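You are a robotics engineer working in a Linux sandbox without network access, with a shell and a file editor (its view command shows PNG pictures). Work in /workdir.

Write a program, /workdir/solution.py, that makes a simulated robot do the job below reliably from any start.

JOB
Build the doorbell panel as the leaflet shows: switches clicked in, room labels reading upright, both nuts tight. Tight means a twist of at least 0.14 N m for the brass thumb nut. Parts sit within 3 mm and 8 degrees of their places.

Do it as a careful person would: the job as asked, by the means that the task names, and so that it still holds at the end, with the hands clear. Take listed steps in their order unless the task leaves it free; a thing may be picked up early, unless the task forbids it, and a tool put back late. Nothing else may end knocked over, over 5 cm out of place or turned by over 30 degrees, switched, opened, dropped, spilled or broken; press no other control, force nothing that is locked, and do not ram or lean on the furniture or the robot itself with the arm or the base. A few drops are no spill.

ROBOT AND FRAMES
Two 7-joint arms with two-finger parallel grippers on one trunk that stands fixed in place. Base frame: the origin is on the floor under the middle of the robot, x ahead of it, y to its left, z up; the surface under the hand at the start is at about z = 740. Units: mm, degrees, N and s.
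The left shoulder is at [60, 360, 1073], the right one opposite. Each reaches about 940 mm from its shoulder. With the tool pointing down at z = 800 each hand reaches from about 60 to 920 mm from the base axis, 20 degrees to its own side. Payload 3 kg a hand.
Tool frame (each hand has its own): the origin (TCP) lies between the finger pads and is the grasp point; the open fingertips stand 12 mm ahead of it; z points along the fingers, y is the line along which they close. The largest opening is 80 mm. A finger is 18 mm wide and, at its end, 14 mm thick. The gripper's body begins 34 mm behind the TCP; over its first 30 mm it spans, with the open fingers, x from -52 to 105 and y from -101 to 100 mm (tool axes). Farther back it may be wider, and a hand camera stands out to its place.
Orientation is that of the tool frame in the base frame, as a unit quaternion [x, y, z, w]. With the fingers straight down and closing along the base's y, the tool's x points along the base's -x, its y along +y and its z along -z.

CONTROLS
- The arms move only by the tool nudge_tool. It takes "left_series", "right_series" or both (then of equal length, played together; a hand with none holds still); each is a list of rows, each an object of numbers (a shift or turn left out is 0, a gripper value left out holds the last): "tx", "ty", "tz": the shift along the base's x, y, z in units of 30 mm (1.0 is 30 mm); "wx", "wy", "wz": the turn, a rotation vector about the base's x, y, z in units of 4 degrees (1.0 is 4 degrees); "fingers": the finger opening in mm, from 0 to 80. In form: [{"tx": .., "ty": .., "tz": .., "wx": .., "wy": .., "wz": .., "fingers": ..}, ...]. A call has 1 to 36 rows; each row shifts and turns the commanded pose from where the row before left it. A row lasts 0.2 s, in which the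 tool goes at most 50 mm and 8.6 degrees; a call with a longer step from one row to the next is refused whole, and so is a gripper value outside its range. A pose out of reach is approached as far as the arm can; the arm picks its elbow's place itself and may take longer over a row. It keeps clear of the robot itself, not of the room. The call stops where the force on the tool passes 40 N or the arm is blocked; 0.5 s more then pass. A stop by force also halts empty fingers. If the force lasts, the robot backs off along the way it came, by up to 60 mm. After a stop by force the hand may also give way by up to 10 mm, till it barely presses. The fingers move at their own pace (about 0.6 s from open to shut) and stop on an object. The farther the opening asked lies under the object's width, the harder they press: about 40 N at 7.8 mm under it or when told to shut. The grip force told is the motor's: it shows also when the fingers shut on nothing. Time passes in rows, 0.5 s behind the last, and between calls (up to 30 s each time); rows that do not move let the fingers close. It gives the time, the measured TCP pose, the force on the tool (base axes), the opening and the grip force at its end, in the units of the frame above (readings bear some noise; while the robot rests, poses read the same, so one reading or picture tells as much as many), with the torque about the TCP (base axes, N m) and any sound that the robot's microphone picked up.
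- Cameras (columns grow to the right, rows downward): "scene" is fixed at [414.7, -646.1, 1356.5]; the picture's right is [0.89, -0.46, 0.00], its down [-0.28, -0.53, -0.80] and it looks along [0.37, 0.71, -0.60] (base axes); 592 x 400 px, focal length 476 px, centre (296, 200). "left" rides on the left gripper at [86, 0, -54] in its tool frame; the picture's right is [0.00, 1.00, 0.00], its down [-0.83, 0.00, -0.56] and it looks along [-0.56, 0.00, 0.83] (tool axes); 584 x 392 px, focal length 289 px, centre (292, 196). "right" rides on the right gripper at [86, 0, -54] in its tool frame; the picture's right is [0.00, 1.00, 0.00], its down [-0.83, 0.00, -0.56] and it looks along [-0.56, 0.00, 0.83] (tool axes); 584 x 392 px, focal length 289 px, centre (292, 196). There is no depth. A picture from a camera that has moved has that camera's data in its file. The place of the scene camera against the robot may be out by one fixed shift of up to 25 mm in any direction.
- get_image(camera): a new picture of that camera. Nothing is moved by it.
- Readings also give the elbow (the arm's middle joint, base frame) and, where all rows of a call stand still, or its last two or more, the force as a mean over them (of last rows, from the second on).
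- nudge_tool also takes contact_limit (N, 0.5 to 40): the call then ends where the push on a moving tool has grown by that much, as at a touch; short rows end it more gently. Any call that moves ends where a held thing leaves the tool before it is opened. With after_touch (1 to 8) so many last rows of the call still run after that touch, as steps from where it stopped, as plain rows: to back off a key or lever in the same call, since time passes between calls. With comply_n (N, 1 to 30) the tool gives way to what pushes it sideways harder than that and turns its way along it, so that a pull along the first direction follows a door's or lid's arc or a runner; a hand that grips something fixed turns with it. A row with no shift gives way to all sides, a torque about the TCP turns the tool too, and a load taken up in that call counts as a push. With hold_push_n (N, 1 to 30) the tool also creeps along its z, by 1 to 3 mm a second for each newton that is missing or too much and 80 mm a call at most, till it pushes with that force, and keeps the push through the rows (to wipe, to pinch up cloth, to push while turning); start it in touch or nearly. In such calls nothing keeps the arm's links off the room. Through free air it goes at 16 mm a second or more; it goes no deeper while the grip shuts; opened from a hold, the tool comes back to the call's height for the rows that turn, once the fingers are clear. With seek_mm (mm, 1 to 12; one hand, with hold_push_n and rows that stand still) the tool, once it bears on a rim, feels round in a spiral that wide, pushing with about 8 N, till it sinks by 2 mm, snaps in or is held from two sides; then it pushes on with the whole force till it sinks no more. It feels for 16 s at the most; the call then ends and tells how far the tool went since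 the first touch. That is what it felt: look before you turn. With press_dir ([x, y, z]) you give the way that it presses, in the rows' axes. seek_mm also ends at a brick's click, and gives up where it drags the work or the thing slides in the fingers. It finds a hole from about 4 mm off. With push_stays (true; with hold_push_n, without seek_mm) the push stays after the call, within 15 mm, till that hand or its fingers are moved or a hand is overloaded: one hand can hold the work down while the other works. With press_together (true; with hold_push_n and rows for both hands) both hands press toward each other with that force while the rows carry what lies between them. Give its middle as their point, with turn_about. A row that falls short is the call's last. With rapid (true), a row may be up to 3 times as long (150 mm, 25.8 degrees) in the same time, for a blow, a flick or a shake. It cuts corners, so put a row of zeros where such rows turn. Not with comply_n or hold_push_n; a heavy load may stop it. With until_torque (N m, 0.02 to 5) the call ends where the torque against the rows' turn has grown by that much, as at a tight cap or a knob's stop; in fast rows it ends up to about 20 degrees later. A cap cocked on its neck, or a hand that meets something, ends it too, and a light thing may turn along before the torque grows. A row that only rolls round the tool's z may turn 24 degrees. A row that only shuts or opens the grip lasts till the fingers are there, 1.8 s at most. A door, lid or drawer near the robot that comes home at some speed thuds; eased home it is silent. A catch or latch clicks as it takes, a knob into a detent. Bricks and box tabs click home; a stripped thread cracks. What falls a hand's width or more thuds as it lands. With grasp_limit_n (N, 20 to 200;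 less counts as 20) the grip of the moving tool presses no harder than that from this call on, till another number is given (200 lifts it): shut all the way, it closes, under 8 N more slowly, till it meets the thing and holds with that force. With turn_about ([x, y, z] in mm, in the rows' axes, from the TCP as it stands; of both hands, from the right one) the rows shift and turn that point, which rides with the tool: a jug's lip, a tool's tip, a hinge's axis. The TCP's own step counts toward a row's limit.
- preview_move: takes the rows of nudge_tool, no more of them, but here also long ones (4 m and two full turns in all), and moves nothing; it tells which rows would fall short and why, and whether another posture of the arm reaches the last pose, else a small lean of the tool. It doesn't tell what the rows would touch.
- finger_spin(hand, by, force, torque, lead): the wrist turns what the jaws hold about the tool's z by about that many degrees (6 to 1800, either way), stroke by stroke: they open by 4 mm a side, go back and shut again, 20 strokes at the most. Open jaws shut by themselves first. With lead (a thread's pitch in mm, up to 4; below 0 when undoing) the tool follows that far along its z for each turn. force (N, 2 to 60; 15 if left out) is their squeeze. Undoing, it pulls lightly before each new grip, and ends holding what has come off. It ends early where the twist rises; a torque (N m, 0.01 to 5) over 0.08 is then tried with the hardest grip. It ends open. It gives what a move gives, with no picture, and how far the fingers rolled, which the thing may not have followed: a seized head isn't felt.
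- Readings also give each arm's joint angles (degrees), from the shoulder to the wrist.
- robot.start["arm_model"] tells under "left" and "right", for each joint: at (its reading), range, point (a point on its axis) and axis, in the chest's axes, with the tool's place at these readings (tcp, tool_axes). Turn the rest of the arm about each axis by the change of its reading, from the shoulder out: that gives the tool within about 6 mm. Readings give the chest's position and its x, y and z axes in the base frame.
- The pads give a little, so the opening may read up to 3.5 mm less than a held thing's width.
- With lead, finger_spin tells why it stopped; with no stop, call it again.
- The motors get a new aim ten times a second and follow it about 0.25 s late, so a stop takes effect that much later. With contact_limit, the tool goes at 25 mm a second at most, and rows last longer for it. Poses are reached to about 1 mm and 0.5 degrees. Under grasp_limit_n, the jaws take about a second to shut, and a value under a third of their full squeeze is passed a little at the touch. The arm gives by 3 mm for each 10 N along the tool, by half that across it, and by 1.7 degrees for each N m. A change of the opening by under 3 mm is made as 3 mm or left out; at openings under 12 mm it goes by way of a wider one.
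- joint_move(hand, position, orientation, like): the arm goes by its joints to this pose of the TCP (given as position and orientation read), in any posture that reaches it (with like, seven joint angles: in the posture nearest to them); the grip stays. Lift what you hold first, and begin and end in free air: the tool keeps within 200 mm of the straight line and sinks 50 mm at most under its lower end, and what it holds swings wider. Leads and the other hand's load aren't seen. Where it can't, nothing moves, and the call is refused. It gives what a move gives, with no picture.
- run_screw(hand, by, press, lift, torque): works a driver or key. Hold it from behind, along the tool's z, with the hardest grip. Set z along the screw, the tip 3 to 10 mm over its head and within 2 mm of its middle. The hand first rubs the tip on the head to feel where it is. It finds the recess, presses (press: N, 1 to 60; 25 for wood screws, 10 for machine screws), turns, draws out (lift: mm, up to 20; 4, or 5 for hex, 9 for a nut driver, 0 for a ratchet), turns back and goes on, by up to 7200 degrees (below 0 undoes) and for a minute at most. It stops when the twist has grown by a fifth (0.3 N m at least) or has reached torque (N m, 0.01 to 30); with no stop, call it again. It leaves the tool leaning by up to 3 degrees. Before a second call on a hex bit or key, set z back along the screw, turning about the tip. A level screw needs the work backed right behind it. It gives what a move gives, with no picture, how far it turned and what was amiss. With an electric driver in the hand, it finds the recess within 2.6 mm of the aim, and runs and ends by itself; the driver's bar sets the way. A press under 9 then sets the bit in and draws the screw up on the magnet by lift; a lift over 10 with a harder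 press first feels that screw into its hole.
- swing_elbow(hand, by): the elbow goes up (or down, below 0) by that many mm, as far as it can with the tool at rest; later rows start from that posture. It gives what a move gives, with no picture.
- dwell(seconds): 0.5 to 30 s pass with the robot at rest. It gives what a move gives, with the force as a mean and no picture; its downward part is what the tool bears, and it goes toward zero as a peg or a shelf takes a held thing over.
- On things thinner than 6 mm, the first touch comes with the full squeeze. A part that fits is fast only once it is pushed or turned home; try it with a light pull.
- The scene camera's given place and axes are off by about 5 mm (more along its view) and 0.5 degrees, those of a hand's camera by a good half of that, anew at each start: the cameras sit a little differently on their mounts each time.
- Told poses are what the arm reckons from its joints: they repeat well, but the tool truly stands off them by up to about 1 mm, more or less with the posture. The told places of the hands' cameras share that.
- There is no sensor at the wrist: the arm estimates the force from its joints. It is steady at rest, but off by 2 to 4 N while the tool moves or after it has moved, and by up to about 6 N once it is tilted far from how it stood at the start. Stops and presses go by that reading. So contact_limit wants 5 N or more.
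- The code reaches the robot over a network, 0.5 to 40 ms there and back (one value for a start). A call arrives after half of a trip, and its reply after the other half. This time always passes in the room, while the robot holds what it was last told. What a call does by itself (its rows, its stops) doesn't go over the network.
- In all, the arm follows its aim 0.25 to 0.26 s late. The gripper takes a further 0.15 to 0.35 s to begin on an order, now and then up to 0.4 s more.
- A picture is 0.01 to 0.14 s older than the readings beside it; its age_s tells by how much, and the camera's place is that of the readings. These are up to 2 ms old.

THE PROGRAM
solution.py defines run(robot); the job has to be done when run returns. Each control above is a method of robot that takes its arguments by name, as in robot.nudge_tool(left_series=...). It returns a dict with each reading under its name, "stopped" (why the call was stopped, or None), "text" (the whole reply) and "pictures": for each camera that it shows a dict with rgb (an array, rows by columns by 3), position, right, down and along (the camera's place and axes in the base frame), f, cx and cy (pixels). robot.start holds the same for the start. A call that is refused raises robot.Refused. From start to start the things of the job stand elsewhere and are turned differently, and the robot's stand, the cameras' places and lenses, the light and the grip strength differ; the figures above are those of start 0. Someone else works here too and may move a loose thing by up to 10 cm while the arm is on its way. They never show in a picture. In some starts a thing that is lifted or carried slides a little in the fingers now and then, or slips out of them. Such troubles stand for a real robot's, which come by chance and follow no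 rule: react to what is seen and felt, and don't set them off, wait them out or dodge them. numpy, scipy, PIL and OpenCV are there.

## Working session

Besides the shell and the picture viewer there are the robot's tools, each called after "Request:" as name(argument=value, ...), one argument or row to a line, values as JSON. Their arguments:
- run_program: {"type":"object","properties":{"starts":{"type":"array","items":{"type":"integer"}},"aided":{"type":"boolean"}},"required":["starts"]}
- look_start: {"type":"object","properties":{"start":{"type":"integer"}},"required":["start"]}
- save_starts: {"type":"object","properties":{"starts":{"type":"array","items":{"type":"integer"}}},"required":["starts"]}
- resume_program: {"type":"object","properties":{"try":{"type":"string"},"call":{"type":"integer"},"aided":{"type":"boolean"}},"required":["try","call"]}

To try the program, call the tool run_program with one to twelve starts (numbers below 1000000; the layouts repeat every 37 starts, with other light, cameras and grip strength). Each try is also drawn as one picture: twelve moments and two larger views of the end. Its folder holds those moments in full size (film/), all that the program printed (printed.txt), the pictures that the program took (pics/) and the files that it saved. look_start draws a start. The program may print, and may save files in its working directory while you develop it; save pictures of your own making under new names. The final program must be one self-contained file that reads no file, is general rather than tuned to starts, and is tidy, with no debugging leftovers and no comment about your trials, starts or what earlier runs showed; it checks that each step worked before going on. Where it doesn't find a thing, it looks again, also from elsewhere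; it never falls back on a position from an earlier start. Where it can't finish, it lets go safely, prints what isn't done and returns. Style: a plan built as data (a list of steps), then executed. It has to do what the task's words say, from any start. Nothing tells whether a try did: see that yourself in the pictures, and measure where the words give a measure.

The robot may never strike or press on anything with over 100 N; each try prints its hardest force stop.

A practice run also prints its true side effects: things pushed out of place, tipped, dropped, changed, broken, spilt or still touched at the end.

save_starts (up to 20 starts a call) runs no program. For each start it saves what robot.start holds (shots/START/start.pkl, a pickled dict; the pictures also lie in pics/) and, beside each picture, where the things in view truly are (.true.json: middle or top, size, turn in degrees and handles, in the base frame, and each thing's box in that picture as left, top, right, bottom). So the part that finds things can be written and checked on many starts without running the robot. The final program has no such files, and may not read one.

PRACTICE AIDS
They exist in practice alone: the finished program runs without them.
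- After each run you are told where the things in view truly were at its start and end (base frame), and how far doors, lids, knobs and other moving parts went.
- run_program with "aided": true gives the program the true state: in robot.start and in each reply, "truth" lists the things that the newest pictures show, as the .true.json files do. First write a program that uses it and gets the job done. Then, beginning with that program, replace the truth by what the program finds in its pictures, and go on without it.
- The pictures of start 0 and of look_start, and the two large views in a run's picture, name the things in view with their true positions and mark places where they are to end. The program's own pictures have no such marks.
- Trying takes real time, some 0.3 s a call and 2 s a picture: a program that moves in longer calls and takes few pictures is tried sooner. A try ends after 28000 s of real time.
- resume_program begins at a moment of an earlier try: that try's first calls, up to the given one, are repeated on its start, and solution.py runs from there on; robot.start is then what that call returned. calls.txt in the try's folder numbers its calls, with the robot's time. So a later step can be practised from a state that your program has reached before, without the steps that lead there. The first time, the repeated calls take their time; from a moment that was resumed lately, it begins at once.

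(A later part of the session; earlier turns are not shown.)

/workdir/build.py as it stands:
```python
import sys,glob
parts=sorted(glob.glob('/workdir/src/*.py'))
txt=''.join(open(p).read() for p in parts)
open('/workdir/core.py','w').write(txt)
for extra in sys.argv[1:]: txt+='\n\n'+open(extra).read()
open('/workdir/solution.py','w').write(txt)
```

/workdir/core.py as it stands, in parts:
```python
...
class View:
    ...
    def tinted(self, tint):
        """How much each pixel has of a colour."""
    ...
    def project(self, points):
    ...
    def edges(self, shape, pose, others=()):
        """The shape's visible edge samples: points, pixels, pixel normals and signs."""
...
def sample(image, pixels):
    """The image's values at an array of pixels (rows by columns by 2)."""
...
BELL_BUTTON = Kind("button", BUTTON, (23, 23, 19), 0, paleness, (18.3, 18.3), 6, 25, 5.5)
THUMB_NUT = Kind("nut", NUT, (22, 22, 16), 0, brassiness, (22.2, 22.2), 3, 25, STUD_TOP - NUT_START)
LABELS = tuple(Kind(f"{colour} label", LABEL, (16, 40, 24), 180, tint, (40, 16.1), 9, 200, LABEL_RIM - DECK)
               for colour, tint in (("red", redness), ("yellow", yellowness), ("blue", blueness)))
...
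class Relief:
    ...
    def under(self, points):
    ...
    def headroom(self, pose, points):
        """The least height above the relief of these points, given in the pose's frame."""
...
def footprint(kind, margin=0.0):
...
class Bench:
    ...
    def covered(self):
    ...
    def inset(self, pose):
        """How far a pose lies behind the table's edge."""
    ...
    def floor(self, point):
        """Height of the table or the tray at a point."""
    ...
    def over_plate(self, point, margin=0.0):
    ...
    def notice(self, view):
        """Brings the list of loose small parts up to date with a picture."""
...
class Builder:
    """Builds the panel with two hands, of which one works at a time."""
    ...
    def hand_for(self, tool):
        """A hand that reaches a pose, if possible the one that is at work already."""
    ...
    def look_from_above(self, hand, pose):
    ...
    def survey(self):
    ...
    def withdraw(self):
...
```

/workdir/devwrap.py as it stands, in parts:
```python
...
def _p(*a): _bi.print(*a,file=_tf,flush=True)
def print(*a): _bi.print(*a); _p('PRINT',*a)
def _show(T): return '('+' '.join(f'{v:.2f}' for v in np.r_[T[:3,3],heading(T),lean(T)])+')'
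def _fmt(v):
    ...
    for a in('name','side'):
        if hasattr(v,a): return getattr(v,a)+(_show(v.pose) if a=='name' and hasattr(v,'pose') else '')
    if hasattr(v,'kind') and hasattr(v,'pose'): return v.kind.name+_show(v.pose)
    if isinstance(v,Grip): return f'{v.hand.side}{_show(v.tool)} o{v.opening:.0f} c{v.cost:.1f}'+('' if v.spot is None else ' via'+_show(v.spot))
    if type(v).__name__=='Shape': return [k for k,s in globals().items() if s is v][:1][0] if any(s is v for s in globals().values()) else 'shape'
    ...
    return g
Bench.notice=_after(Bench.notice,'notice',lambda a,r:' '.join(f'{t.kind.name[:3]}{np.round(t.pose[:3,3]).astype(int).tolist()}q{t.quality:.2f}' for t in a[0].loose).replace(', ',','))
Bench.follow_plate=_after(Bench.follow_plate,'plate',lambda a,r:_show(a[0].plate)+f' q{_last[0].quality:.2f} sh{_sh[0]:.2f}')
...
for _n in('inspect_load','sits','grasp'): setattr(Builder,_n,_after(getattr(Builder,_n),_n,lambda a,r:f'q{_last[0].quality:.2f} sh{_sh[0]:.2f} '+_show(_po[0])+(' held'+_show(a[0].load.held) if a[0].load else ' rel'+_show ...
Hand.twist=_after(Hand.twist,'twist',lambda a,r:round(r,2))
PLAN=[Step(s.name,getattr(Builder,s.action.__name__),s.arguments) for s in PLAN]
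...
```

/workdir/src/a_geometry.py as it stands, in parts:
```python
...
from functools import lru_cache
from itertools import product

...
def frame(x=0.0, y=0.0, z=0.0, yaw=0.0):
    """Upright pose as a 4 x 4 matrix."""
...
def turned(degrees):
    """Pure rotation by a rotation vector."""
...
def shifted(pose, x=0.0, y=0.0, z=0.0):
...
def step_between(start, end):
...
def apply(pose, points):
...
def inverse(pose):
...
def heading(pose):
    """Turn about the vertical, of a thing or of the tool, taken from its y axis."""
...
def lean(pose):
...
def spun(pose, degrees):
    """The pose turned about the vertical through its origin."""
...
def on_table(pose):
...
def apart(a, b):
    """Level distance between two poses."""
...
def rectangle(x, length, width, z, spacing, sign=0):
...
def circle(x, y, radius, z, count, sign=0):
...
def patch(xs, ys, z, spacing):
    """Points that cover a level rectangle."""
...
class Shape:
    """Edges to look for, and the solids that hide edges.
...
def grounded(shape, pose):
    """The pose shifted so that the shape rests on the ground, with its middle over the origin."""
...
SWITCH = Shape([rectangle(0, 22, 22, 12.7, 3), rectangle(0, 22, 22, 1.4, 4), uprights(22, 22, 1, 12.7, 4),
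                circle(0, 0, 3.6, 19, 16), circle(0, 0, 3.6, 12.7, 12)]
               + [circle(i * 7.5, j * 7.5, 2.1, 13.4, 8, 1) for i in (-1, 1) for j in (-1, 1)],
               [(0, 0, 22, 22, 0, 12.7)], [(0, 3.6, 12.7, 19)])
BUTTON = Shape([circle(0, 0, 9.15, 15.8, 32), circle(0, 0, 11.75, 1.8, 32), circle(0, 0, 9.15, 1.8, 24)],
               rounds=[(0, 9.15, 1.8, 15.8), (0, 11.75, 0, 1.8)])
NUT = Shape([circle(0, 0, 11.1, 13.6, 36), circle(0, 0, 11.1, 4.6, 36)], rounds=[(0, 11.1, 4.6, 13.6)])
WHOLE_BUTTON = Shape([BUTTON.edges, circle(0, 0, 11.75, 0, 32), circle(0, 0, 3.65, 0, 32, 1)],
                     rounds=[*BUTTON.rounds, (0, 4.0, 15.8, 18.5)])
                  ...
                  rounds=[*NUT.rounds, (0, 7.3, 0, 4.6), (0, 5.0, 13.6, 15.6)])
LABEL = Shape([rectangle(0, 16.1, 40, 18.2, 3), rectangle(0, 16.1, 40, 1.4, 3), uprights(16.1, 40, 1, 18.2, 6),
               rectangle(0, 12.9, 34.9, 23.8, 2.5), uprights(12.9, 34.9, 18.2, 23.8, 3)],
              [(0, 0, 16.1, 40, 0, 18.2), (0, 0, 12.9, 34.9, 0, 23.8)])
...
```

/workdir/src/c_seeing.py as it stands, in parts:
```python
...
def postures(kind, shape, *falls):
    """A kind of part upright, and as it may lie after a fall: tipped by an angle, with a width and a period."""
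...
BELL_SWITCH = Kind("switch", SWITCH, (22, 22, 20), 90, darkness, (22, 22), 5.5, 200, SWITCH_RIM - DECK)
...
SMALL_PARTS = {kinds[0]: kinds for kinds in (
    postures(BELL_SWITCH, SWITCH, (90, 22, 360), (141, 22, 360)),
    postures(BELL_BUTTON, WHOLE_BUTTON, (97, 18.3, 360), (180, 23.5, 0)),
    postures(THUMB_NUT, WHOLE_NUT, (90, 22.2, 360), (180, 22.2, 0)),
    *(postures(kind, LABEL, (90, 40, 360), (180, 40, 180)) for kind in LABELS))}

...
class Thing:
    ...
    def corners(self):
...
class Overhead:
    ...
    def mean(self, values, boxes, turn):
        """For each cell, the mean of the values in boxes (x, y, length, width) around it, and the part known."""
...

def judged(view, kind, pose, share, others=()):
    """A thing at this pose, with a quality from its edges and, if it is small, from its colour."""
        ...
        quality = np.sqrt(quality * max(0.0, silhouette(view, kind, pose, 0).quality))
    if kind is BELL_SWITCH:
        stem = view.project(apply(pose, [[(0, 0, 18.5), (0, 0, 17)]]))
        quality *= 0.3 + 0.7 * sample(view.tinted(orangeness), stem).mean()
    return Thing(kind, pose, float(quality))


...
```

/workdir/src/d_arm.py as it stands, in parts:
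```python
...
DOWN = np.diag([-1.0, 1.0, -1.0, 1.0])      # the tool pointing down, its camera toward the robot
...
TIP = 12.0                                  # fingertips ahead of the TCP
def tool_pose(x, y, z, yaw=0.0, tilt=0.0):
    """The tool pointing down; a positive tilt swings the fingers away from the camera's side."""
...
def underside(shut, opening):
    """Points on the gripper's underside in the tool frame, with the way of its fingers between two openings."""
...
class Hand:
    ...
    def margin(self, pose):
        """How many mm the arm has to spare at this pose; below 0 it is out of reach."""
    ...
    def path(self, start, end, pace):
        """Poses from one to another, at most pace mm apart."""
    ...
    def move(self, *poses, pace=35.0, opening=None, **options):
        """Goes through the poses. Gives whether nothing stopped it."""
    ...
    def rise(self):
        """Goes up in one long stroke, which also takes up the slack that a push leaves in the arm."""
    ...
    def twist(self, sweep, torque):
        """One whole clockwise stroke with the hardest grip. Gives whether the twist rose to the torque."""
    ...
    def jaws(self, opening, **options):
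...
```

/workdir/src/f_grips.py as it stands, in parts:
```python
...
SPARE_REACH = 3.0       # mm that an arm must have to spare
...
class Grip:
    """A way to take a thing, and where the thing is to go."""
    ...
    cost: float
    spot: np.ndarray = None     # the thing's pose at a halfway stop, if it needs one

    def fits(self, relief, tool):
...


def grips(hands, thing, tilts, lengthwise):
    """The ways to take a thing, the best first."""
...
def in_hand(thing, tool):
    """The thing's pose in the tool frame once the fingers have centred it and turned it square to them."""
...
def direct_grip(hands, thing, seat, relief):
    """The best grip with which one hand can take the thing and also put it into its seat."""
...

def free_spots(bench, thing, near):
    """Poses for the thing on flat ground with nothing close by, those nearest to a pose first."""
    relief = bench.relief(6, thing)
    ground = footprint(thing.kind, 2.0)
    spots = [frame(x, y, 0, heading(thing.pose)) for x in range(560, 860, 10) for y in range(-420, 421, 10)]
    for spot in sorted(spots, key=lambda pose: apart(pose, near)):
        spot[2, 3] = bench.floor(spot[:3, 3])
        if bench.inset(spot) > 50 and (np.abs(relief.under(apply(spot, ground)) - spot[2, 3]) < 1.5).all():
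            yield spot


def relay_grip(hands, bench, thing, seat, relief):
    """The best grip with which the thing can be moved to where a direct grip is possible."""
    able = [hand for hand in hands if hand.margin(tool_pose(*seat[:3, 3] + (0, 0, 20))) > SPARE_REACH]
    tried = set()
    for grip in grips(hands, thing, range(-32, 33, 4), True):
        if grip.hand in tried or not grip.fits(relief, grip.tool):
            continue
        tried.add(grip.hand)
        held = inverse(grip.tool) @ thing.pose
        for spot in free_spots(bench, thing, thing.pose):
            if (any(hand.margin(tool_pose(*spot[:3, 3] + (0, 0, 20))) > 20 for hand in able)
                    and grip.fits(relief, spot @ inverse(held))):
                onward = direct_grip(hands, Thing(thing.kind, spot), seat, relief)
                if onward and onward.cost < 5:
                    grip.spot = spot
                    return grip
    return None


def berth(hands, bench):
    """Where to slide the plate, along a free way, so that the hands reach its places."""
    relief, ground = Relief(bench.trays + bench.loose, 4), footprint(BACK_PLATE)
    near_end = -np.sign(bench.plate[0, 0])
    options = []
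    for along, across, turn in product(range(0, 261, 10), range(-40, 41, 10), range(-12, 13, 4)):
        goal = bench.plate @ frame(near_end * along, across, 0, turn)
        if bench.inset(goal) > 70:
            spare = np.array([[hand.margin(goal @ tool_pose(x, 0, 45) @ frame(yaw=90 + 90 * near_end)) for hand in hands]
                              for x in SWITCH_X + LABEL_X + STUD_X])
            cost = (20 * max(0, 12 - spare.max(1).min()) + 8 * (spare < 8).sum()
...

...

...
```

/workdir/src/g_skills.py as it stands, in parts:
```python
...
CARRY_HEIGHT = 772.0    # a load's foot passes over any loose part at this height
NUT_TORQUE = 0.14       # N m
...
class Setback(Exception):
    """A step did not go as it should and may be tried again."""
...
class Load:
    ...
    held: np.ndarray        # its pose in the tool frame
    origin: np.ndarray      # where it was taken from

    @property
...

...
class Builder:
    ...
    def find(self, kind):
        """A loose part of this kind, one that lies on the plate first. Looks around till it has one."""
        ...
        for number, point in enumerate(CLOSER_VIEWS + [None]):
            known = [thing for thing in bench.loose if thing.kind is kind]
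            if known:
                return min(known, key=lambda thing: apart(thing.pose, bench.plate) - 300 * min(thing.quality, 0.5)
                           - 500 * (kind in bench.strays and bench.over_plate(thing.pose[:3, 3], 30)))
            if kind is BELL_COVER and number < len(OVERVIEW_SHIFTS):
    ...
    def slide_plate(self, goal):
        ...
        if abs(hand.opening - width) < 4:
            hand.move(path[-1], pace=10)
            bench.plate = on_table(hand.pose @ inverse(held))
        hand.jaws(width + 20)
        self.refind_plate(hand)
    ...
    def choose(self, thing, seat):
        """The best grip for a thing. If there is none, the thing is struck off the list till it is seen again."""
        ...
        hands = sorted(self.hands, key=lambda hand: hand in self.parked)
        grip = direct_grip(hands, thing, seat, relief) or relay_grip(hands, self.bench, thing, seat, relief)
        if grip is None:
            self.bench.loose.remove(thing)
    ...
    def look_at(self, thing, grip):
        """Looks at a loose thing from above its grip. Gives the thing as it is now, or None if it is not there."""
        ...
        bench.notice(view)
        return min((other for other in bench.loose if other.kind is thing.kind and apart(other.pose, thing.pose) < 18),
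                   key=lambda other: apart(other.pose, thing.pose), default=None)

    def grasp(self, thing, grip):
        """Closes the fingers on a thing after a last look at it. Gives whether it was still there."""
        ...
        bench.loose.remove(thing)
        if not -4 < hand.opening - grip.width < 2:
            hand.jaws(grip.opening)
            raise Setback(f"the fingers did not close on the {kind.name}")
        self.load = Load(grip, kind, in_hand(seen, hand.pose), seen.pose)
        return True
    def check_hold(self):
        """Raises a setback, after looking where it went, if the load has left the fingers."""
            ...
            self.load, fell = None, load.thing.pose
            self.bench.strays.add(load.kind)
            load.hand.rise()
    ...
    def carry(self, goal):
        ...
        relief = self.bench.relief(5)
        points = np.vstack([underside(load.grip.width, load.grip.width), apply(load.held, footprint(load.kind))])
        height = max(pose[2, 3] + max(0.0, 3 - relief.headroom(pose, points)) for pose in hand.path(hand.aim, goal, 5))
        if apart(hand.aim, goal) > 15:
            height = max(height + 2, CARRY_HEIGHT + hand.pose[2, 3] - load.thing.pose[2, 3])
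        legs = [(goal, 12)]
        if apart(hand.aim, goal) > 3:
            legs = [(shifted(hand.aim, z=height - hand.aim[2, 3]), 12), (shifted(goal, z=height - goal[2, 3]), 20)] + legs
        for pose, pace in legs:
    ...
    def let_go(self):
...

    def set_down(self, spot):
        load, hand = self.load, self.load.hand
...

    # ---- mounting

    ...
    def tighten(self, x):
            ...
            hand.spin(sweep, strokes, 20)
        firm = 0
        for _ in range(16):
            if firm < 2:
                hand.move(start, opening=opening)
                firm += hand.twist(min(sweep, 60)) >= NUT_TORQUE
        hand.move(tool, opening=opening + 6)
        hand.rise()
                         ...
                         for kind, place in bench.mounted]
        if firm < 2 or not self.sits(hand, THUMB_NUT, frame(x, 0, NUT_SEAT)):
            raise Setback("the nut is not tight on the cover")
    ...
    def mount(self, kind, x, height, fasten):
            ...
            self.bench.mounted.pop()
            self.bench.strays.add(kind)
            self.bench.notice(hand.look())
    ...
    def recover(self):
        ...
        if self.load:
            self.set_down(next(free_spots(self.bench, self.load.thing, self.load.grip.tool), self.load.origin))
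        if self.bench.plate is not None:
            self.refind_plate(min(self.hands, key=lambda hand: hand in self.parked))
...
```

View /workdir/v/a.png

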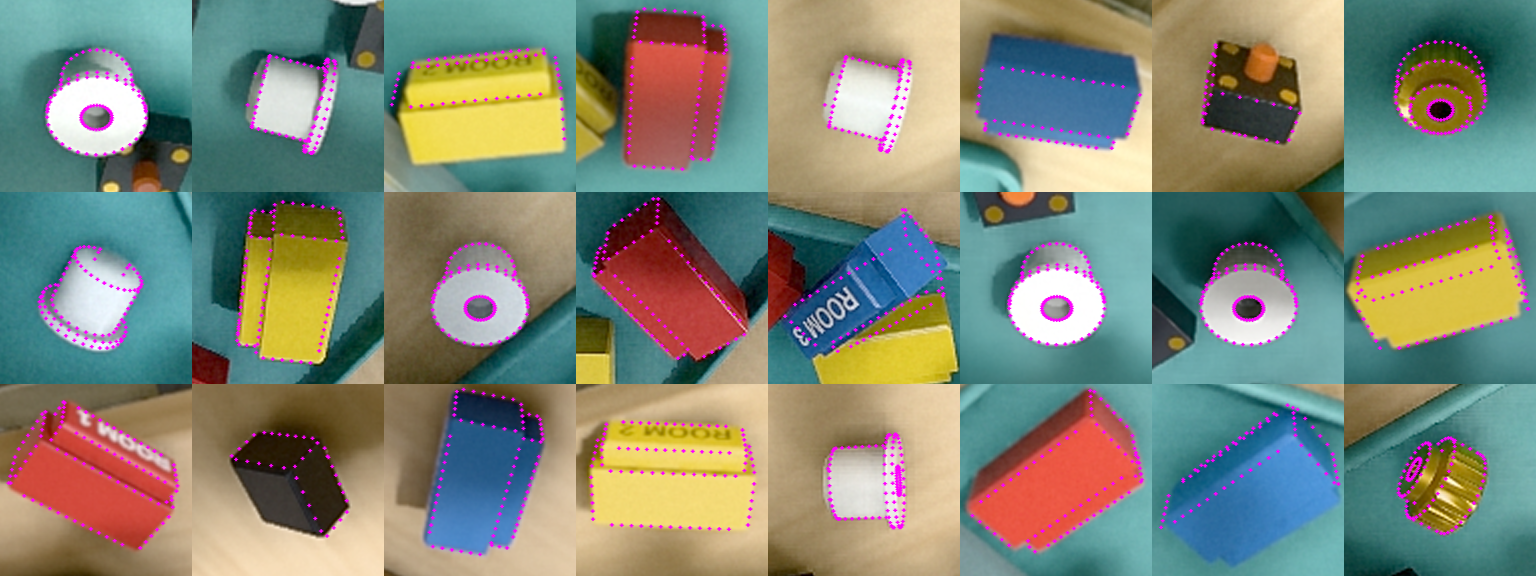

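```bash
cd /workdir && python3 - <<'E'
def sub(p,a,b,n=1):
    s=open(p).read(); assert s.count(a)>=1,(p,a); open(p,'w').write(s.replace(a,b))
g='src/a_geometry.py'
s=open(g).read()
a=s.index('WHOLE_BUTTON = '); b=s.index('LABEL = Shape(')
s=s[:a]+s[b:]
s+='''
# The small parts with their undersides, which show once they have fallen over.
WHOLE_SWITCH = Shape([SWITCH.edges[SWITCH.edges[:, 2] != 1.4], rectangle(0, 22, 22, 0, 3)], SWITCH.boxes, SWITCH.rounds)
WHOLE_LABEL = Shape([LABEL.edges[LABEL.edges[:, 2] != 1.4], rectangle(0, 16.1, 40, 0, 3)], LABEL.boxes)
WHOLE_BUTTON = Shape([BUTTON.edges, circle(0, 0, 11.75, 0, 32), circle(0, 0, 3.65, 0, 32, 1)],
                     rounds=[*BUTTON.rounds, (0, 4.0, 15.8, 18.5)])
WHOLE_NUT = Shape([NUT.edges, circle(0, 0, 7.3, 0, 24), circle(0, 0, 3.0, 0, 24, 1)],
                  rounds=[*NUT.rounds, (0, 7.3, 0, 4.6), (0, 5.0, 13.6, 15.6)])
'''
s=s.replace("SWITCH.edges[SWITCH.edges[:, 2] != 1.4]","SWITCH.edges[np.abs(SWITCH.edges[:, 2] - 1.4) > 0.01]").replace("LABEL.edges[LABEL.edges[:, 2] != 1.4]","LABEL.edges[np.abs(LABEL.edges[:, 2] - 1.4) > 0.01]")
s=s.replace("SWITCH.edges[np.abs(SWITCH.edges[:, 2] - 1.4) > 0.01], rectangle(0, 22, 22, 0, 3)], SWITCH.boxes, SWITCH.rounds)","SWITCH.edges[SWITCH.edges[:, 2] > 2], rectangle(0, 22, 22, 0, 3)], SWITCH.boxes, SWITCH.rounds)").replace("LABEL.edges[np.abs(LABEL.edges[:, 2] - 1.4) > 0.01]","LABEL.edges[LABEL.edges[:, 2] > 2]")
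open(g,'w').write(s)
c='src/c_seeing.py'
sub(c,"postures(BELL_SWITCH, SWITCH,","postures(BELL_SWITCH, WHOLE_SWITCH,")
sub(c,"postures(kind, LABEL, (90, 40, 360), (180, 40, 180))","postures(kind, WHOLE_LABEL, (90, 40, 360))")
sub(c,'''    if kind is BELL_SWITCH:
        stem = view.project(apply(pose, [[(0, 0, 18.5), (0, 0, 17)]]))
        quality *= 0.3 + 0.7 * sample(view.tinted(orangeness), stem).mean()
''','''    if kind.name == BELL_SWITCH.name:
        quality *= 0.3 + 0.7 * stem_agrees(view, pose @ kind.shape.pose if kind.tipped else pose)
''')
sub(c,'''def judged(view''','''def stem_agrees(view, pose):
    """How well a switch's orange stem is seen where it should be; from behind, how dark its underside is."""
    stem, tint = [(0, 0, 18.5), (0, 0, 17)], orangeness
    if apply(inverse(pose), view.eye)[2] < -20:
        stem, tint = patch((-8, 8), (-8, 8), 0, 4), darkness
    return sample(view.tinted(tint), view.project(apply(pose, [stem]))).mean() ** (1 if tint is orangeness else 3)


def judged(view''')

f='src/f_grips.py'
s=open(f).read()
s=s.replace('''    spot: np.ndarray = None     # the thing's pose at a halfway stop, if it needs one
''','''    stop: np.ndarray = None     # the tool's pose where the thing is first set down again, if it has to be
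''')
a=s.index('def free_spots('); b=s.index('def berth(')
s=s[:a]+'''def free_spots(bench, thing, near):
    """Poses for the thing on flat ground with nothing close by, those nearest to a pose first."""
    relief = bench.relief(6, thing)
    ground = footprint(thing.kind, 14.0 if thing.kind.tipped else 2.0)
    spots = [frame(x, y, 0, heading(thing.pose)) for x in range(560, 860, 10) for y in range(-420, 421, 10)]
    for spot in sorted(spots, key=lambda pose: apart(pose, near)):
        spot[2, 3] = bench.floor(spot[:3, 3])
        if bench.inset(spot) > 50 and (np.abs(relief.under(apply(spot, ground)) - spot[2, 3]) < 1.5).all():
            yield spot


def slanting_grips(hands, thing, relief):
    """The ways to take a fallen part from its top side, each with how far the tool can then swing it back."""
    kind = thing.kind
    needed = kind.tipped - kind.righted.tipped
    up = turned([0, needed, 0])[:3, 2]
    turns = (0,) if kind.period else range(0, 360, 30)
    for slack, turn, (yaw, tilt), hand in product((11, 6), turns, ((0, -52), (180, 34), (0, -44)), hands):
        pose = spun(thing.pose, turn)
        tool = tool_pose(0, 0, 0, yaw, tilt)
        tips = apply(tool, [(-9, 0, TIP), (9, 0, TIP)])
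        z = 2.8 - tips[:, 2].min()
        x = ((kind.shape.corners @ up).min() + 3.5 - (tips @ up).min() - z * up[2]) / up[0]
        grip = Grip(hand, pose @ shifted(tool, x, 0, z), kind.widths[0], max(kind.widths[0], kind.size[1]) + 2 * slack, 0)
        if grip.fits(relief, grip.tool):
            yield grip, pose, min(needed, abs(tilt) + (34 if tilt < 0 else 52))


def righting_grip(hands, bench, thing, relief):
    """A grip with which a fallen part can be swung back and set down on its next side."""
    spots = list(islice(free_spots(bench, thing, thing.pose), 0, 600, 3))
    for grip, pose, swing in islice(slanting_grips(hands, thing, relief), 6):
        swung = grounded(thing.kind.shape, turned([0, -swing, 0])) @ inverse(pose) @ grip.tool
        for spot, yaw in product(spots, (0, 45, -45, 90, -90)):
            stop = frame(*spot[:3, 3], yaw - heading(swung)) @ swung
            if grip.hand.margin(stop) > 15 and grip.fits(relief, stop):
                return replace(grip, stop=stop)
    return None


def relay_grip(hands, bench, thing, seat, relief):
    """The best grip with which the thing can be moved to where it can be righted, or taken for mounting."""
    able = [hand for hand in hands if hand.margin(tool_pose(*seat[:3, 3] + (0, 0, 20))) > SPARE_REACH]

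    def leads_on(spot):
        if thing.kind.tipped:
            return any(slanting_grips(hands, Thing(thing.kind, spot), bench_relief))
        if any(hand.margin(tool_pose(*spot[:3, 3] + (0, 0, 20))) > 20 for hand in able):
            onward = direct_grip(hands, Thing(thing.kind, spot), seat, relief)
            return onward is not None and onward.cost < 5
        return False

    tried, bench_relief = set(), bench.relief(8, thing)
    for grip in grips(hands, thing, range(-32, 33, 4), not thing.kind.tipped):
        if grip.hand not in tried and grip.fits(relief, grip.tool):
            tried.add(grip.hand)
            held = inverse(thing.pose) @ grip.tool
            for spot, turn in product(free_spots(bench, thing, thing.pose), (0, 60, -60) if thing.kind.tipped else (0,)):
                if grip.fits(relief, spun(spot, turn) @ held) and leads_on(spun(spot, turn)):
                    return replace(grip, stop=spun(spot, turn) @ held)
    return None


'''+s[b:]
s=s.replace("bench_relief","roomy")
open(f,'w').write(s)
sub('src/a_geometry.py',"from itertools import product","from itertools import islice, product")

k='src/g_skills.py'
sub(k,'''            known = [thing for thing in bench.loose if thing.kind is kind]
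            if known:
                return min(known, key=lambda thing: apart(thing.pose, bench.plate) - 300 * min(thing.quality, 0.5)
                           - 500 * (kind in bench.strays and bench.over_plate(thing.pose[:3, 3], 30)))''',
'''            known = [thing for thing in bench.loose if thing.kind.name == kind.name]
            if known:
                return min(known, key=lambda thing: apart(thing.pose, bench.plate) - 3000 * min(thing.quality, 0.45)
                           - 500 * (kind.name in bench.strays and bench.over_plate(thing.pose[:3, 3], 30)))''')
sub(k,'''        grip = direct_grip(hands, thing, seat, relief) or relay_grip(hands, self.bench, thing, seat, relief)
''','''        if thing.kind.tipped:
            grip = righting_grip(hands, self.bench, thing, relief)
        else:
            grip = direct_grip(hands, thing, seat, relief)
        grip = grip or relay_grip(hands, self.bench, thing, seat, relief)
''')
sub(k,'''        return min((other for other in bench.loose if other.kind is thing.kind and apart(other.pose, thing.pose) < 18),
                   key=lambda other: apart(other.pose, thing.pose), default=None)''',
'''        return next((other for other in bench.loose
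                     if other.kind.name == thing.kind.name and apart(other.pose, thing.pose) < 18), None)''')
sub(k,'''        if not -4 < hand.opening - grip.width < 2:
            hand.jaws(grip.opening)
''','''        if not -4 < hand.opening - grip.width < (6 if kind.tipped else 2):
            hand.jaws(grip.opening)
            bench.strays.add(kind.name)
''')
sub(k,"self.bench.strays.add(load.kind)","self.bench.strays.add(load.kind.name)")
sub(k,"self.bench.strays.add(kind)","self.bench.strays.add(kind.name)")
s=open(k).read()
a=s.index('    def set_down('); b=s.index('    # ---- mounting')
s=s[:a]+'''    def set_down(self, tool):
        """Sets the load on the ground at a tool pose. A fallen part that is swung back there stays on its next side."""
        load, hand = self.load, self.load.hand
        self.carry(shifted(tool, z=7))
        hand.move(shifted(tool, z=-1), pace=2, contact_limit=5)
        self.check_hold()
        pose, middle = load.thing.pose, load.thing.corners.mean(0)
        kind = load.kind.righted if lean(pose) > 30 else load.kind
        self.bench.loose.append(Thing(kind, frame(*middle[:2], self.bench.floor(middle), heading(pose))))
        self.let_go()

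    def fetch(self, kind, place):
        """Takes a part of this kind in such a way that the hand can bring it to its place."""
        for _ in range(12):
            thing = self.find(kind)
            first = self.choose(thing, self.bench.plate @ place)
            thing = first and self.look_at(thing, first)
            grip = thing and self.choose(thing, self.bench.plate @ place)
            if grip and grip.hand is first.hand and self.grasp(thing, grip):
                if grip.stop is None:
                    return
                self.set_down(grip.stop)
        raise Setback(f"no {kind.name} could be taken")

'''+s[b:]
s=s.replace('''        points = np.vstack([underside(load.grip.width, load.grip.width), apply(load.held, footprint(load.kind))])
        height = max(pose[2, 3] + max(0.0, 3 - relief.headroom(pose, points)) for pose in hand.path(hand.aim, goal, 5))
        if apart(hand.aim, goal) > 15:
            height = max(height + 2, CARRY_HEIGHT + hand.pose[2, 3] - load.thing.pose[2, 3])
        legs = [(goal, 12)]
        if apart(hand.aim, goal) > 3:
''','''        points = np.vstack([underside(load.grip.width, load.grip.width), apply(load.held, footprint(load.kind)),
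                            apply(load.held, load.kind.shape.corners)])
        height = max(pose[2, 3] + max(0.0, 3 - relief.headroom(pose, points)) for pose in hand.path(hand.aim, goal, 5))
        way = max(apart(hand.aim, goal), np.linalg.norm(step_between(hand.aim, goal)[3:]))
        if way > 15:
            height = max(height + 2, CARRY_HEIGHT + hand.pose[2, 3] - load.thing.pose[2, 3])
        legs = [(goal, 12)]
        if way > 3:
''')
s=s.replace('''            self.set_down(next(free_spots(self.bench, self.load.thing, self.load.grip.tool), self.load.origin))
''','''            load, relief = self.load, self.bench.relief(2)
            lying = Thing(load.kind, load.grip.tool @ load.held)
            stops = (shifted(load.grip.tool, *(spot - lying.pose)[:3, 3])
                     for spot in free_spots(self.bench, lying, lying.pose))
            self.set_down(next((stop for stop in stops if load.grip.fits(relief, stop)), load.grip.tool))
''')
s=s.replace('''    origin: np.ndarray      # where it was taken from
''','').replace("in_hand(seen, hand.pose), seen.pose)","in_hand(seen, hand.pose))")
s=s.replace('''        firm = 0
        for _ in range(16):
            if firm < 2:
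                hand.move(start, opening=opening)
                firm += hand.twist(min(sweep, 60)) >= NUT_TORQUE
''','''        firm = 0
        for _ in range(16):
            if firm < 3:
                hand.move(start, opening=opening)
                firm += hand.twist(min(sweep, 60), NUT_TORQUE + 0.01)
''').replace("if firm < 2 or not self.sits","if firm < 3 or not self.sits")
s=s.replace('''            hand.move(path[-1], pace=10)
            bench.plate = on_table(hand.pose @ inverse(held))
''','''            lift = 4.0 if bench.covered() else 0.0      # its feet may hang over the table's edge
            hand.move(shifted(tool, z=lift), shifted(path[-1], z=lift), pace=10, contact_limit=20)
            hand.move(shifted(hand.aim, z=tool[2, 3] - hand.aim[2, 3]), pace=2)
            bench.plate = on_table(hand.pose @ inverse(held))
''')
open(k,'w').write(s)
sub('devwrap.py',"('' if v.spot is None else ' via'+_show(v.spot))","('' if v.stop is None else ' via'+_show(v.stop))")
sub('devwrap.py',"lambda a,r:round(r,2))","lambda a,r:int(r))")
sub('devwrap.py',"{t.kind.name[:3]}{np","{t.kind.name[:3]}{t.kind.tipped or str()}{np")
sub('devwrap.py',"return v.kind.name+_show(v.pose)","return v.kind.name+str(v.kind.tipped or '')+_show(v.pose)")
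E
python3 build.py devwrap.py; python3 t18.py label switch; grep -h "until_torque" runs/0*/calls.txt | head -2 | cut -c1-200; grep -rhoE "stopped in row [0-9]+ \([a-z ]+\): [^;|]*" runs/*/trace.txt runs/*/printed.txt | sed 's/.*): //' | cut -c1-70 | sort | uniq -c | sort -rn | head
```

```text
XX 10 103 e room label 38 z860 [0.48, 0.47] [ 9.1 -3.3] 0.2s
XX 10 105 e room label 38 z818 [0.36, 0.41] [ 7.3 -6.4] 0.2s
   8 158 bell switch 0 z860 [0.3, 0.27, 0.29] [ 2.2 -2.5] 0.5s
82 2
    140 the force on the tool changed by as much as was asked
     15 the force on the tool passed its limit at 40 N (the readings are from 
      5 the held thing left the tool
      3 the torque grew by the amount asked
      2 it sank and bears again, or is held from two sides
```

```bash
cd /workdir && cat > exp9.py <<'E'
def _exp(robot):
    b=Builder(robot); b.survey(); rng=np.random.default_rng(int(robot.start['left_position'][0]*10)); B=b.bench
    kinds=[BELL_SWITCH,BELL_BUTTON,THUMB_NUT,LABELS[rng.integers(3)]]*2
    for n,kind in enumerate(kinds):
        try:
            t=b.find(kind)
            if t.kind.tipped: continue
            R=B.relief(2,t); hands=sorted(b.hands,key=lambda h:h in b.parked)
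            g=next((g for g in grips(hands,t,(30,20,10,0)[:1],False) if g.fits(R,g.tool)),None) or next((g for g in grips(hands,t,(0,),False) if g.fits(R,g.tool)),None)
            if g is None or not b.grasp(t,g): continue
            h=g.hand; h.move(shifted(h.aim,z=70)); flip=n>=4 and kind not in LABELS
            spots=list(islice(free_spots(B,t,frame(rng.uniform(640,720),h.outward*rng.uniform(100,330),0)),400))
            goal=next(G for G in (tool_pose(*s[:2,3],s[2,3]+(62 if flip else 27),rng.uniform(-170,60)*h.outward,-80 if flip else -58) for s in spots) if h.margin(G)>15 and R.headroom(G,underside(g.width,g.opening))>2)
            h.move(shifted(goal,z=850-goal[2,3])); h.move(goal,contact_limit=8); h.jaws(g.width+25); b.load=None; h.rise()
            B.strays.add(kind.name); B.notice(b.look_from_above(h,goal)); key=kind.name.split()[0]
            def truth(p):
                tr=next(l[2]['truth'] for l in robot.log[::-1] if l[0]=='get_image')
                c=[x for x in tr if key in x['name'] and 'tray' not in x['name'] and x['centre'][2]>700]
                return min(c,key=lambda x:np.hypot(*(x['centre'][:2]-p[:2,3])),default=dict(centre=[0,0,0],tilt=-1))
            x=truth(goal); _p('LIES',kind.name,x['centre'],x['tilt']); at=frame(*x['centre']); seat=tool_pose(600,200*h.outward,780)@DOWN
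            for k in range(5):
                c=[u for u in B.loose if u.kind.name==kind.name and apart(u.pose,at)<60]
                if not c: _p('RESULT lost'); break
                t=min(c,key=lambda u:apart(u.pose,at)); first=b.choose(t,seat); t=first and b.look_at(t,first); x=truth(at)
                _p('RESULT',k,kind.name,'true',x['centre'],x['tilt'],'seen',t and _fmt(t))
                if t and not t.kind.tipped: break
                g=t and b.choose(t,seat)
                if g and g.hand is first.hand and b.grasp(t,g): b.set_down(g.stop); at=g.stop
                elif not t: B.notice(b.look_from_above(b.hand_for(tool_pose(*at[:2,3],860)),at))
        except (Setback,StopIteration) as e:
            _p('RESULT SB',repr(e))
            if b.load: b.let_go()
    b.withdraw()
_run=_exp
E
python3 build.py devwrap.py exp9.py
```

```text
(no output)
```

Request:
run_program(
  starts=[1,8,15],
  aided=true,
)

```text
start 1: the program ran to its end; ended at 367 s after 127 calls; force stops 0; side effects: none; picture: runs/025_start1/film.png
truly, at the start (base frame, mm): bell back plate middle [759.0, -28.0, 768.0], turned -90.0 degrees; bell button middle [773.0, 357.0, 749.0], turned 142.0 degrees; red room label middle [722.0, -198.0, 756.0], turned -82.0 degrees; bell button middle [745.0, 170.0, 753.0], turned 90.0 degrees; yellow room label middle [652.0, -208.0, 756.0], turned -82.0 degrees; bell button middle [745.0, 112.0, 753.0], turned 90.0 degrees; blue room label middle [791.0, -188.0, 756.0], turned -82.0 degrees; bell cover middle [734.0, -284.0, 756.0], turned -82.0 degrees; bell switch middle [731.0, 247.0, 754.0], turned -109.0 degrees; bell switch middle [670.0, 170.0, 754.0], turned -90.0 degrees; bell switch middle [670.0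, 112.0, 754.0], turned -90.0 degrees; brass thumb nut middle [820.0, 210.0, 752.0], turned 90.0 degrees; brass thumb nut middle [820.0, 130.0, 752.0], turned 90.0 degrees; teal cover tray middle [729.0, -248.0, 746.0], turned -82.0 degrees; teal switch tray middle [745.0, 170.0, 746.0], turned -90.0 degrees
truly, at the end (base frame, mm): bell back plate middle [759.0, -28.0, 768.0], turned -90.0 degrees; bell button middle [773.0, 357.0, 749.0], turned 142.0 degrees; red room label middle [680.0, -401.0, 752.0], turned -44.0 degrees; bell button middle [750.0, 455.0, 750.0], turned -163.0 degrees; yellow room label middle [652.0, -208.0, 756.0], turned -82.0 degrees; bell button middle [681.0, 286.0, 750.0], turned -54.0 degrees; blue room label middle [791.0, -188.0, 756.0], turned -82.0 degrees; bell cover middle [734.0, -284.0, 756.0], turned -82.0 degrees; bell switch middle [721.0, 198.0, 753.0], turned 92.0 degrees; bell switch middle [642.0, 90.0, 753.0], turned 98.0 degrees; bell switch middle [670.0, 112.0, 754.0], turned -90.0 degrees; brass thumb nut middle [820.0, 210.0, 752.0], turned 90.0 degrees; brass thumb nut middle [623.0, 282.0, 748.0], turned -128.0 degrees; teal cover tray middle [729.0, -248.0, 746.0], turned -82.0 degrees; teal switch tray middle [745.0, 170.0, 746.0], turned -90.0 degrees

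start 8: the program ran to its end; ended at 491 s after 163 calls; force stops 0; side effects: none; picture: runs/025_start8/film.png
truly, at the start (base frame, mm): bell back plate middle [758.0, -79.0, 768.0], turned -92.0 degrees; bell button middle [733.0, 236.0, 749.0], turned 31.0 degrees; red room label middle [749.0, -243.0, 756.0], turned -77.0 degrees; bell button middle [731.0, 106.0, 753.0], turned 90.0 degrees; yellow room label middle [681.0, -259.0, 756.0], turned -77.0 degrees; bell button middle [731.0, 48.0, 753.0], turned 90.0 degrees; blue room label middle [818.0, -227.0, 756.0], turned -77.0 degrees; bell cover middle [769.0, -327.0, 756.0], turned -77.0 degrees; bell switch middle [759.0, 283.0, 750.0], turned -19.0 degrees; bell switch middle [656.0, 106.0, 754.0], turned -90.0 degrees; bell switch middle [656.0, 48.0, 754.0], turned -90.0 degrees; brass thumb nut middle [806.0, 146.0, 752.0], turned 90.0 degrees; brass thumb nut middle [806.0, 66.0, 752.0], turned 90.0 degrees; teal switch tray middle [731.0, 106.0, 746.0], turned -90.0 degrees; teal cover tray middle [761.0, -292.0, 746.0], turned -77.0 degrees
truly, at the end (base frame, mm): bell back plate middle [758.0, -79.0, 768.0], turned -92.0 degrees; bell button middle [733.0, 236.0, 749.0], turned 31.0 degrees; red room label middle [749.0, -243.0, 756.0], turned -77.0 degrees; bell button middle [731.0, 106.0, 753.0], turned 90.0 degrees; yellow room label middle [612.0, 293.0, 748.0], turned -12.0 degrees; bell button middle [680.0, 150.0, 753.0], turned -114.0 degrees; blue room label middle [818.0, -227.0, 756.0], turned -77.0 degrees; bell cover middle [769.0, -327.0, 756.0], turned -77.0 degrees; bell switch middle [679.0, 251.0, 750.0], turned 0.0 degrees; brass thumb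 nut middle [691.0, 320.0, 748.0], turned -43.0 degrees; teal cover tray middle [761.0, -292.0, 746.0], turned -77.0 degrees

start 15: the program ran to its end; ended at 311 s after 124 calls; force stops 0; side effects: none; picture: runs/025_start15/film.png
truly, at the start (base frame, mm): bell back plate middle [726.0, -92.0, 768.0], turned 86.0 degrees; bell button middle [791.0, 273.0, 749.0], turned -149.0 degrees; red room label middle [730.0, -236.0, 756.0], turned -96.0 degrees; bell button middle [745.0, 120.0, 753.0], turned 90.0 degrees; yellow room label middle [660.0, -229.0, 756.0], turned -96.0 degrees; bell button middle [745.0, 62.0, 753.0], turned 90.0 degrees; blue room label middle [800.0, -244.0, 756.0], turned -96.0 degrees; bell cover middle [721.0, -322.0, 756.0], turned -96.0 degrees; bell switch middle [763.0, 189.0, 754.0], turned -121.0 degrees; bell switch middle [670.0, 120.0, 754.0], turned -90.0 degrees; bell switch middle [670.0, 62.0, 754.0], turned -90.0 degrees; brass thumb nut middle [820.0, 160.0, 752.0], turned 90.0 degrees; brass thumb nut middle [820.0, 80.0, 752.0], turned 90.0 degrees; teal switch tray middle [745.0, 120.0, 746.0], turned -90.0 degrees; teal cover tray middle [725.0, -286.0, 746.0], turned -96.0 degrees
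truly, at the end (base frame, mm): bell back plate middle [726.0, -92.0, 768.0], turned 86.0 degrees; bell button middle [791.0, 273.0, 749.0], turned -149.0 degrees; red room label middle [730.0, -236.0, 756.0], turned -96.0 degrees; bell button middle [745.0, 120.0, 753.0], turned 90.0 degrees; yellow room label middle [660.0, -229.0, 756.0], turned -96.0 degrees; bell button middle [600.0, -417.0, 749.0], turned -22.0 degrees; blue room label middle [784.0, 86.0, 752.0], turned 79.0 degrees; bell cover middle [721.0, -322.0, 756.0], turned -96.0 degrees; bell switch middle [763.0, 189.0, 754.0], turned -121.0 degrees; bell switch middle [670.0, 120.0, 754.0], turned -90.0 degrees; bell switch middle [658.0, -399.0, 750.0], turned -114.0 degrees; brass thumb nut middle [671.0, 261.0, 748.0], turned -142.0 degrees; brass thumb nut middle [727.0, 75.0, 752.0], turned 101.0 degrees; teal cover tray middle [725.0, -286.0, 746.0], turned -96.0 degrees
```

```bash
cd /workdir && for r in 1 8 15; do echo == $r; grep -h "^LIES\|^RESULT\|choose.*None\|REFUSED\|stopped" runs/025_start$r/trace.txt | cut -c1-150 | sed 's/ 0.00)/)/; s/RESULT/ R/'; done
```

```text
== 1
LIES switch [721.0, 198.0, 753.0] 141
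 R 0 switch true [721.0, 198.0, 753.0] 141 seen switch141(721.46 198.44 743.82 -87.95)
   #26 t61.8 nudge l [720.6, 195.8, 764.7] F[0.6, 0.8, 0.6] w44.2 g0.1 {'contact_limit': 8} stopped in row 6 (left hand): the force on the tool change
 R SB Setback('the fingers met something on their way down')
LIES button [681.0, 286.0, 750.0] 101
     choose button97(682.10 284.73 740.03 26.48) None
 R 0 button true [681.0, 286.0, 750.0] 101 seen None
     choose button97(681.88 284.82 740.10 25.73) None
 R 1 button true [681.0, 286.0, 750.0] 101 seen None
     choose button97(681.87 284.95 740.09 26.49) None
 R 2 button true [681.0, 286.0, 750.0] 101 seen None
     choose button97(681.84 284.96 740.08 26.76) None
 R 3 button true [681.0, 286.0, 750.0] 101 seen None
     choose button97(681.87 284.95 740.09 26.61) None
 R 4 button true [681.0, 286.0, 750.0] 101 seen None
LIES nut [623.0, 282.0, 748.0] 180
 R 0 nut true [623.0, 282.0, 748.0] 180 seen nut(624.37 282.35 739.89 0.00)
LIES red label [676.0, -384.0, 748.0] 90
 R 0 red label true [676.0, -384.0, 748.0] 90 seen red label90(676.62 -384.27 739.91 -72.50)
 R 1 red label true [680.0, -401.0, 752.0] 0 seen red label(681.08 -401.19 739.62 45.66)
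LIES switch [670.0, 112.0, 754.0] 0
 R 0 switch true [670.0, 112.0, 754.0] 0 seen switch(671.14 111.29 744.03 0.06)
LIES button [773.0, 357.0, 749.0] 0
 R 0 button true [773.0, 357.0, 749.0] 0 seen button(775.06 356.14 740.07 0.00)
== 8
LIES switch [679.0, 244.0, 751.0] 90
 R 0 switch true [679.0, 244.0, 751.0] 90 seen switch90(678.95 243.17 740.01 49.57)
   #31 t70.3 nudge l [675.0, 250.5, 761.0] F[-1.7, 1.1, -0.9] w21.1 g37.8 {'contact_limit': 5} stopped in row 5 (left hand): the force on the tool cha
 R 1 switch true [679.0, 251.0, 750.0] 0 seen switch(680.10 250.60 740.07 0.22)
LIES button [716.0, 143.0, 754.0] 97
 R 0 button true [716.0, 143.0, 754.0] 97 seen button97(714.82 142.00 743.87 17.15)
   #59 t139.7 nudge l [649.9, 160.8, 759.2] F[0.5, 0.5, 0.5] w20.9 g21.9 {'contact_limit': 5} stopped in row 5 (left hand): the force on the tool chan
 R 1 button true [651.0, 160.0, 754.0] 97 seen button97(650.78 160.02 744.01 -42.51)
 R 2 button true [680.0, 150.0, 753.0] 0 seen button(680.95 149.60 744.02 -0.00)
LIES nut [687.0, 316.0, 751.0] 90
 R 0 nut true [687.0, 316.0, 751.0] 90 seen nut90(686.31 315.86 739.87 -148.05)
 R 1 nut true [691.0, 320.0, 748.0] 0 seen nut(692.09 320.17 740.09 0.00)
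LIES yellow label [610.0, -177.0, 748.0] 90
 R 0 yellow label true [610.0, -177.0, 748.0] 90 seen yellow label90(610.15 -176.96 740.10 145.78)
 R 1 yellow label true [610.0, -177.0, 748.0] 90 seen yellow label90(613.19 -178.89 739.90 -34.78)
 R 2 yellow label true [612.0, 287.0, 748.0] 90 seen None
 R 3 yellow label true [612.0, 287.0, 748.0] 90 seen yellow label90(611.47 282.48 739.65 -95.71)
 R lost
LIES switch [679.0, 251.0, 750.0] 0
 R 0 switch true [679.0, 251.0, 750.0] 0 seen switch(679.92 250.35 740.04 0.09)
== 15
LIES switch [658.0, -399.0, 750.0] 0
 R 0 switch true [658.0, -399.0, 750.0] 0 seen switch(657.87 -399.70 739.92 155.75)
LIES button [622.0, -455.0, 750.0] 97
 R 0 button true [622.0, -455.0, 750.0] 97 seen button97(619.53 -454.84 739.87 158.82)
   #45 t107.0 nudge r [600.3, -419.8, 755.1] F[0.6, 0.3, 1.4] w20.8 g23.0 {'contact_limit': 5} stopped in row 5 (right hand): the force on the tool ch
 R 1 button true [601.0, -420.0, 750.0] 97 seen button97(598.89 -419.82 739.30 157.20)
   #58 t133.3 nudge r [604.2, -423.0, 760.4] F[-1.2, 0.0, 0.7] w17.0 g22.4 {'contact_limit': 5} stopped in row 5 (right hand): the force on the tool c
 R 2 button true [600.0, -417.0, 749.0] 0 seen button(599.17 -418.12 739.94 -0.00)
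 R SB Setback('the arm did not get where it was sent')
 R SB Setback('the arm did not get where it was sent')
 R SB Setback('the arm did not get where it was sent')
LIES nut [637.0, 135.0, 755.0] 90
 R 0 nut true [637.0, 135.0, 755.0] 90 seen nut90(637.11 134.82 743.99 -147.91)
 R 1 nut true [664.0, 179.0, 755.0] 90 seen nut90(664.01 179.30 743.63 147.24)
 R 2 nut true [671.0, 261.0, 748.0] 0 seen nut(670.88 260.93 739.90 0.00)
```

```bash
cd /workdir && n=$(grep -n "RESULT SB" runs/025_start15/trace.txt | head -1 | cut -d: -f1); sed -n "$((n-9)),$((n+6))p" runs/025_start15/trace.txt | cut -c1-330; n=$(grep -n "RESULT SB" runs/025_start1/trace.txt | head -1 | cut -d: -f1); sed -n "$((n-9)),$((n-3))p" runs/025_start1/trace.txt | cut -c1-200; grep -n "choose\|look$" runs/025_start8/trace.txt | grep -A1 -B1 yellow | cut -c1-190; grep -B3 "RESULT 0 nut" runs/025_start1/trace.txt | grep look;  python3 - <<'E'
from ds import *
log=load('025_start15')
for i in range(56,70):
    if log[i][0]!='get_image': print(i,log[i][2].get('right_joint angles'),log[i][2].get('right_elbow'))
E
```

```text
< grasp  True
     grasp q0.67 sh0.83 (798.20 -244.12 743.48 -4.61 0.00) held(7.45 0.00 25.84 -0.04 29.82)
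   #74 t169.2 nudge r [791.5, -244.1, 839.3] F[2.2, -0.1, 0.9] w38.7 g39.6  
   #75 t173.5 nudge r [776.9, -52.0, 845.7] F[0.8, -0.5, 0.3] w38.7 g39.2  right hand out of reach, approached as far as the arm can: row 16 (row 16: the arm is stretched; short by 7.0 mm and 4.0 degrees)
   #76 t180.6 nudge r [769.4, 88.8, 772.0] F[3.3, 0.4, 1.1] w38.7 g40.2 {'contact_limit': 8} 
   #77 t181.8 nudge r [769.4, 88.8, 772.0] F[3.3, 0.6, 1.2] w64.6 g0.2  
   #78 t183.0 nudge r [769.3, 89.7, 819.2] F[2.9, 1.0, 2.0] w64.6 g0.2  
   #79 t183.9 nudge r [769.3, 88.8, 835.1] F[3.7, 1.2, 2.2] w64.6 g0.2  
   #80 t185.6 nudge r [758.0, 88.5, 839.3] F[2.0, 0.7, 3.3] w79.7 g0.0  right hand out of reach, approached as far as the arm can: row 5 (row 5: the arm is stretched; short by 1.0 mm and 5.0 degrees)
RESULT SB Setback('the arm did not get where it was sent')
> grasp switch(668.46 115.95 743.96 88.90 0.00) right(665.46 116.01 764.35 -1.10 30.00) o44 c15.0
   #81 t186.9 nudge r [755.8, 88.3, 839.2] F[2.9, 1.1, 1.6] w43.5 g0.1  right hand out of reach, approached as far as the arm can: row 1 (row 1: the arm is stretched; short by 3.0 mm and 6.0 degrees)
< grasp RAISED Setback('the arm did not get where it was sent')
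RESULT SB Setback('the arm did not get where it was sent')
> grasp button(743.20 116.01 743.98 0.00 0.00) right(740.60 114.51 764.87 30.00 30.00) o40 c16.0
   #82 t188.1 nudge r [755.2, 88.2, 838.2] F[2.7, 1.4, 1.9] w40.6 g0.1  right hand out of reach, approached as far as the arm can: row 1 (row 1: the arm is stretched; short by 2.0 mm and 7.0 degrees)
RESULT 0 switch true [721.0, 198.0, 753.0] 141 seen switch141(721.46 198.44 743.82 -87.95 0.00)
     choose switch141(721.46 198.44 743.82 -87.95 0.00) left(721.52 196.65 761.10 -87.95 52.00) o44 c0.0 via(713.95 220.00 759.66 -0.00 1.00)
> grasp switch141(721.46 198.44 743.82 -87.95 0.00) left(721.52 196.65 761.10 -87.95 52.00) o44 c0.0 via(713.95 220.00 759.66 -0.00 1.00)
   #24 t59.9 nudge l [720.6, 196.7, 785.2] F[0.3, 1.2, -2.5] w44.2 g0.1  
   #25 look
> lower left (721.14 197.11 761.10 -87.95 52.00)
   #26 t61.8 nudge l [720.6, 195.8, 764.7] F[0.6, 0.8, 0.6] w44.2 g0.1 {'contact_limit': 8} stopped in row 6 (left hand): the force on the tool changed by as much as was asked
191:   #119 look
194:     choose yellow label90(609.84 -177.44 739.88 145.35 0.00) right(604.41 -173.69 757.16 145.35 52.00) o52 c0.0 via(601.45 -170.00 759.66 0.00 34.00)
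196:   #121 look
199:     choose yellow label90(610.15 -176.96 740.10 145.78 0.00) left(605.37 -173.71 757.88 -34.22 34.00) o62 c0.0 via(606.44 296.44 758.87 45.00 52.00)
200:     choose yellow label90(610.15 -176.96 740.10 145.78 0.00) left(605.37 -173.71 757.88 -34.22 34.00) o62 c0.0 via(606.44 296.44 758.87 45.00 52.00)
204:   #125 look
207:     choose yellow label90(613.19 -178.89 739.90 -34.78 0.00) left(613.19 -178.89 754.90 -34.78 0.00) o62 c1.2 via(610.00 280.00 755.00 -94.78 0.00)
211:   #128 look
224:     choose yellow label90(610.94 281.28 740.00 -94.62 0.00) left(610.42 274.89 757.68 -94.62 44.00) o62 c0.0 via(602.49 280.00 761.59 0.00 34.00)
227:   #139 look
234:   #142 look
236:     choose yellow label90(611.49 286.60 739.99 85.83 0.00) left(611.91 292.36 757.77 -94.17 34.00) o62 c0.0 via(610.00 280.89 758.87 -90.00 52.00)
238:   #144 look
241:     choose yellow label90(611.47 282.48 739.65 -95.71 0.00) left(610.83 276.10 757.33 -95.71 44.00) o62 c0.0 via(602.49 280.00 761.59 -0.00 34.00)
245:   #147 look
   #63 look
56 [-20.9, 51.9, 7.2, 85.0, 18.2, 90.1, 22.8] [343.0, -456.9, 1204.0]
57 [-20.6, 54.4, 7.0, 84.1, 18.1, 88.4, 22.3] [348.9, -458.2, 1190.1]
58 [-20.6, 55.5, 6.9, 83.2, 18.2, 88.3, 22.3] [351.0, -458.0, 1184.0]
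59 [-20.6, 55.5, 6.9, 83.2, 18.2, 88.3, 22.3] [351.0, -458.0, 1184.0]
60 [-20.9, 49.8, 7.1, 85.9, 18.6, 91.2, 23.3] [337.9, -455.0, 1214.0]
61 [-21.1, 46.8, 7.2, 86.9, 18.9, 93.1, 24.0] [331.1, -453.2, 1230.2]
62 [-13.8, 24.2, 7.2, 128.5, -6.2, 27.6, -1.8] [261.0, -399.0, 1328.0]
64 [-14.2, 21.9, 7.5, 128.7, -5.5, 29.7, -2.4] [251.1, -397.0, 1336.1]
65 [-14.4, -14.2, 9.2, 149.0, 3.3, 45.1, -7.9] [63.9, -348.1, 1399.1]
66 [-14.4, -14.2, 9.1, 148.9, 3.3, 45.1, -7.9] [65.0, -348.1, 1399.1]
68 [-14.4, -14.2, 9.1, 148.9, 3.3, 45.1, -7.9] [65.0, -348.1, 1399.1]
69 [-14.4, -14.1, 9.1, 148.9, 3.3, 45.1, -7.9] [65.0, -348.1, 1399.1]
```

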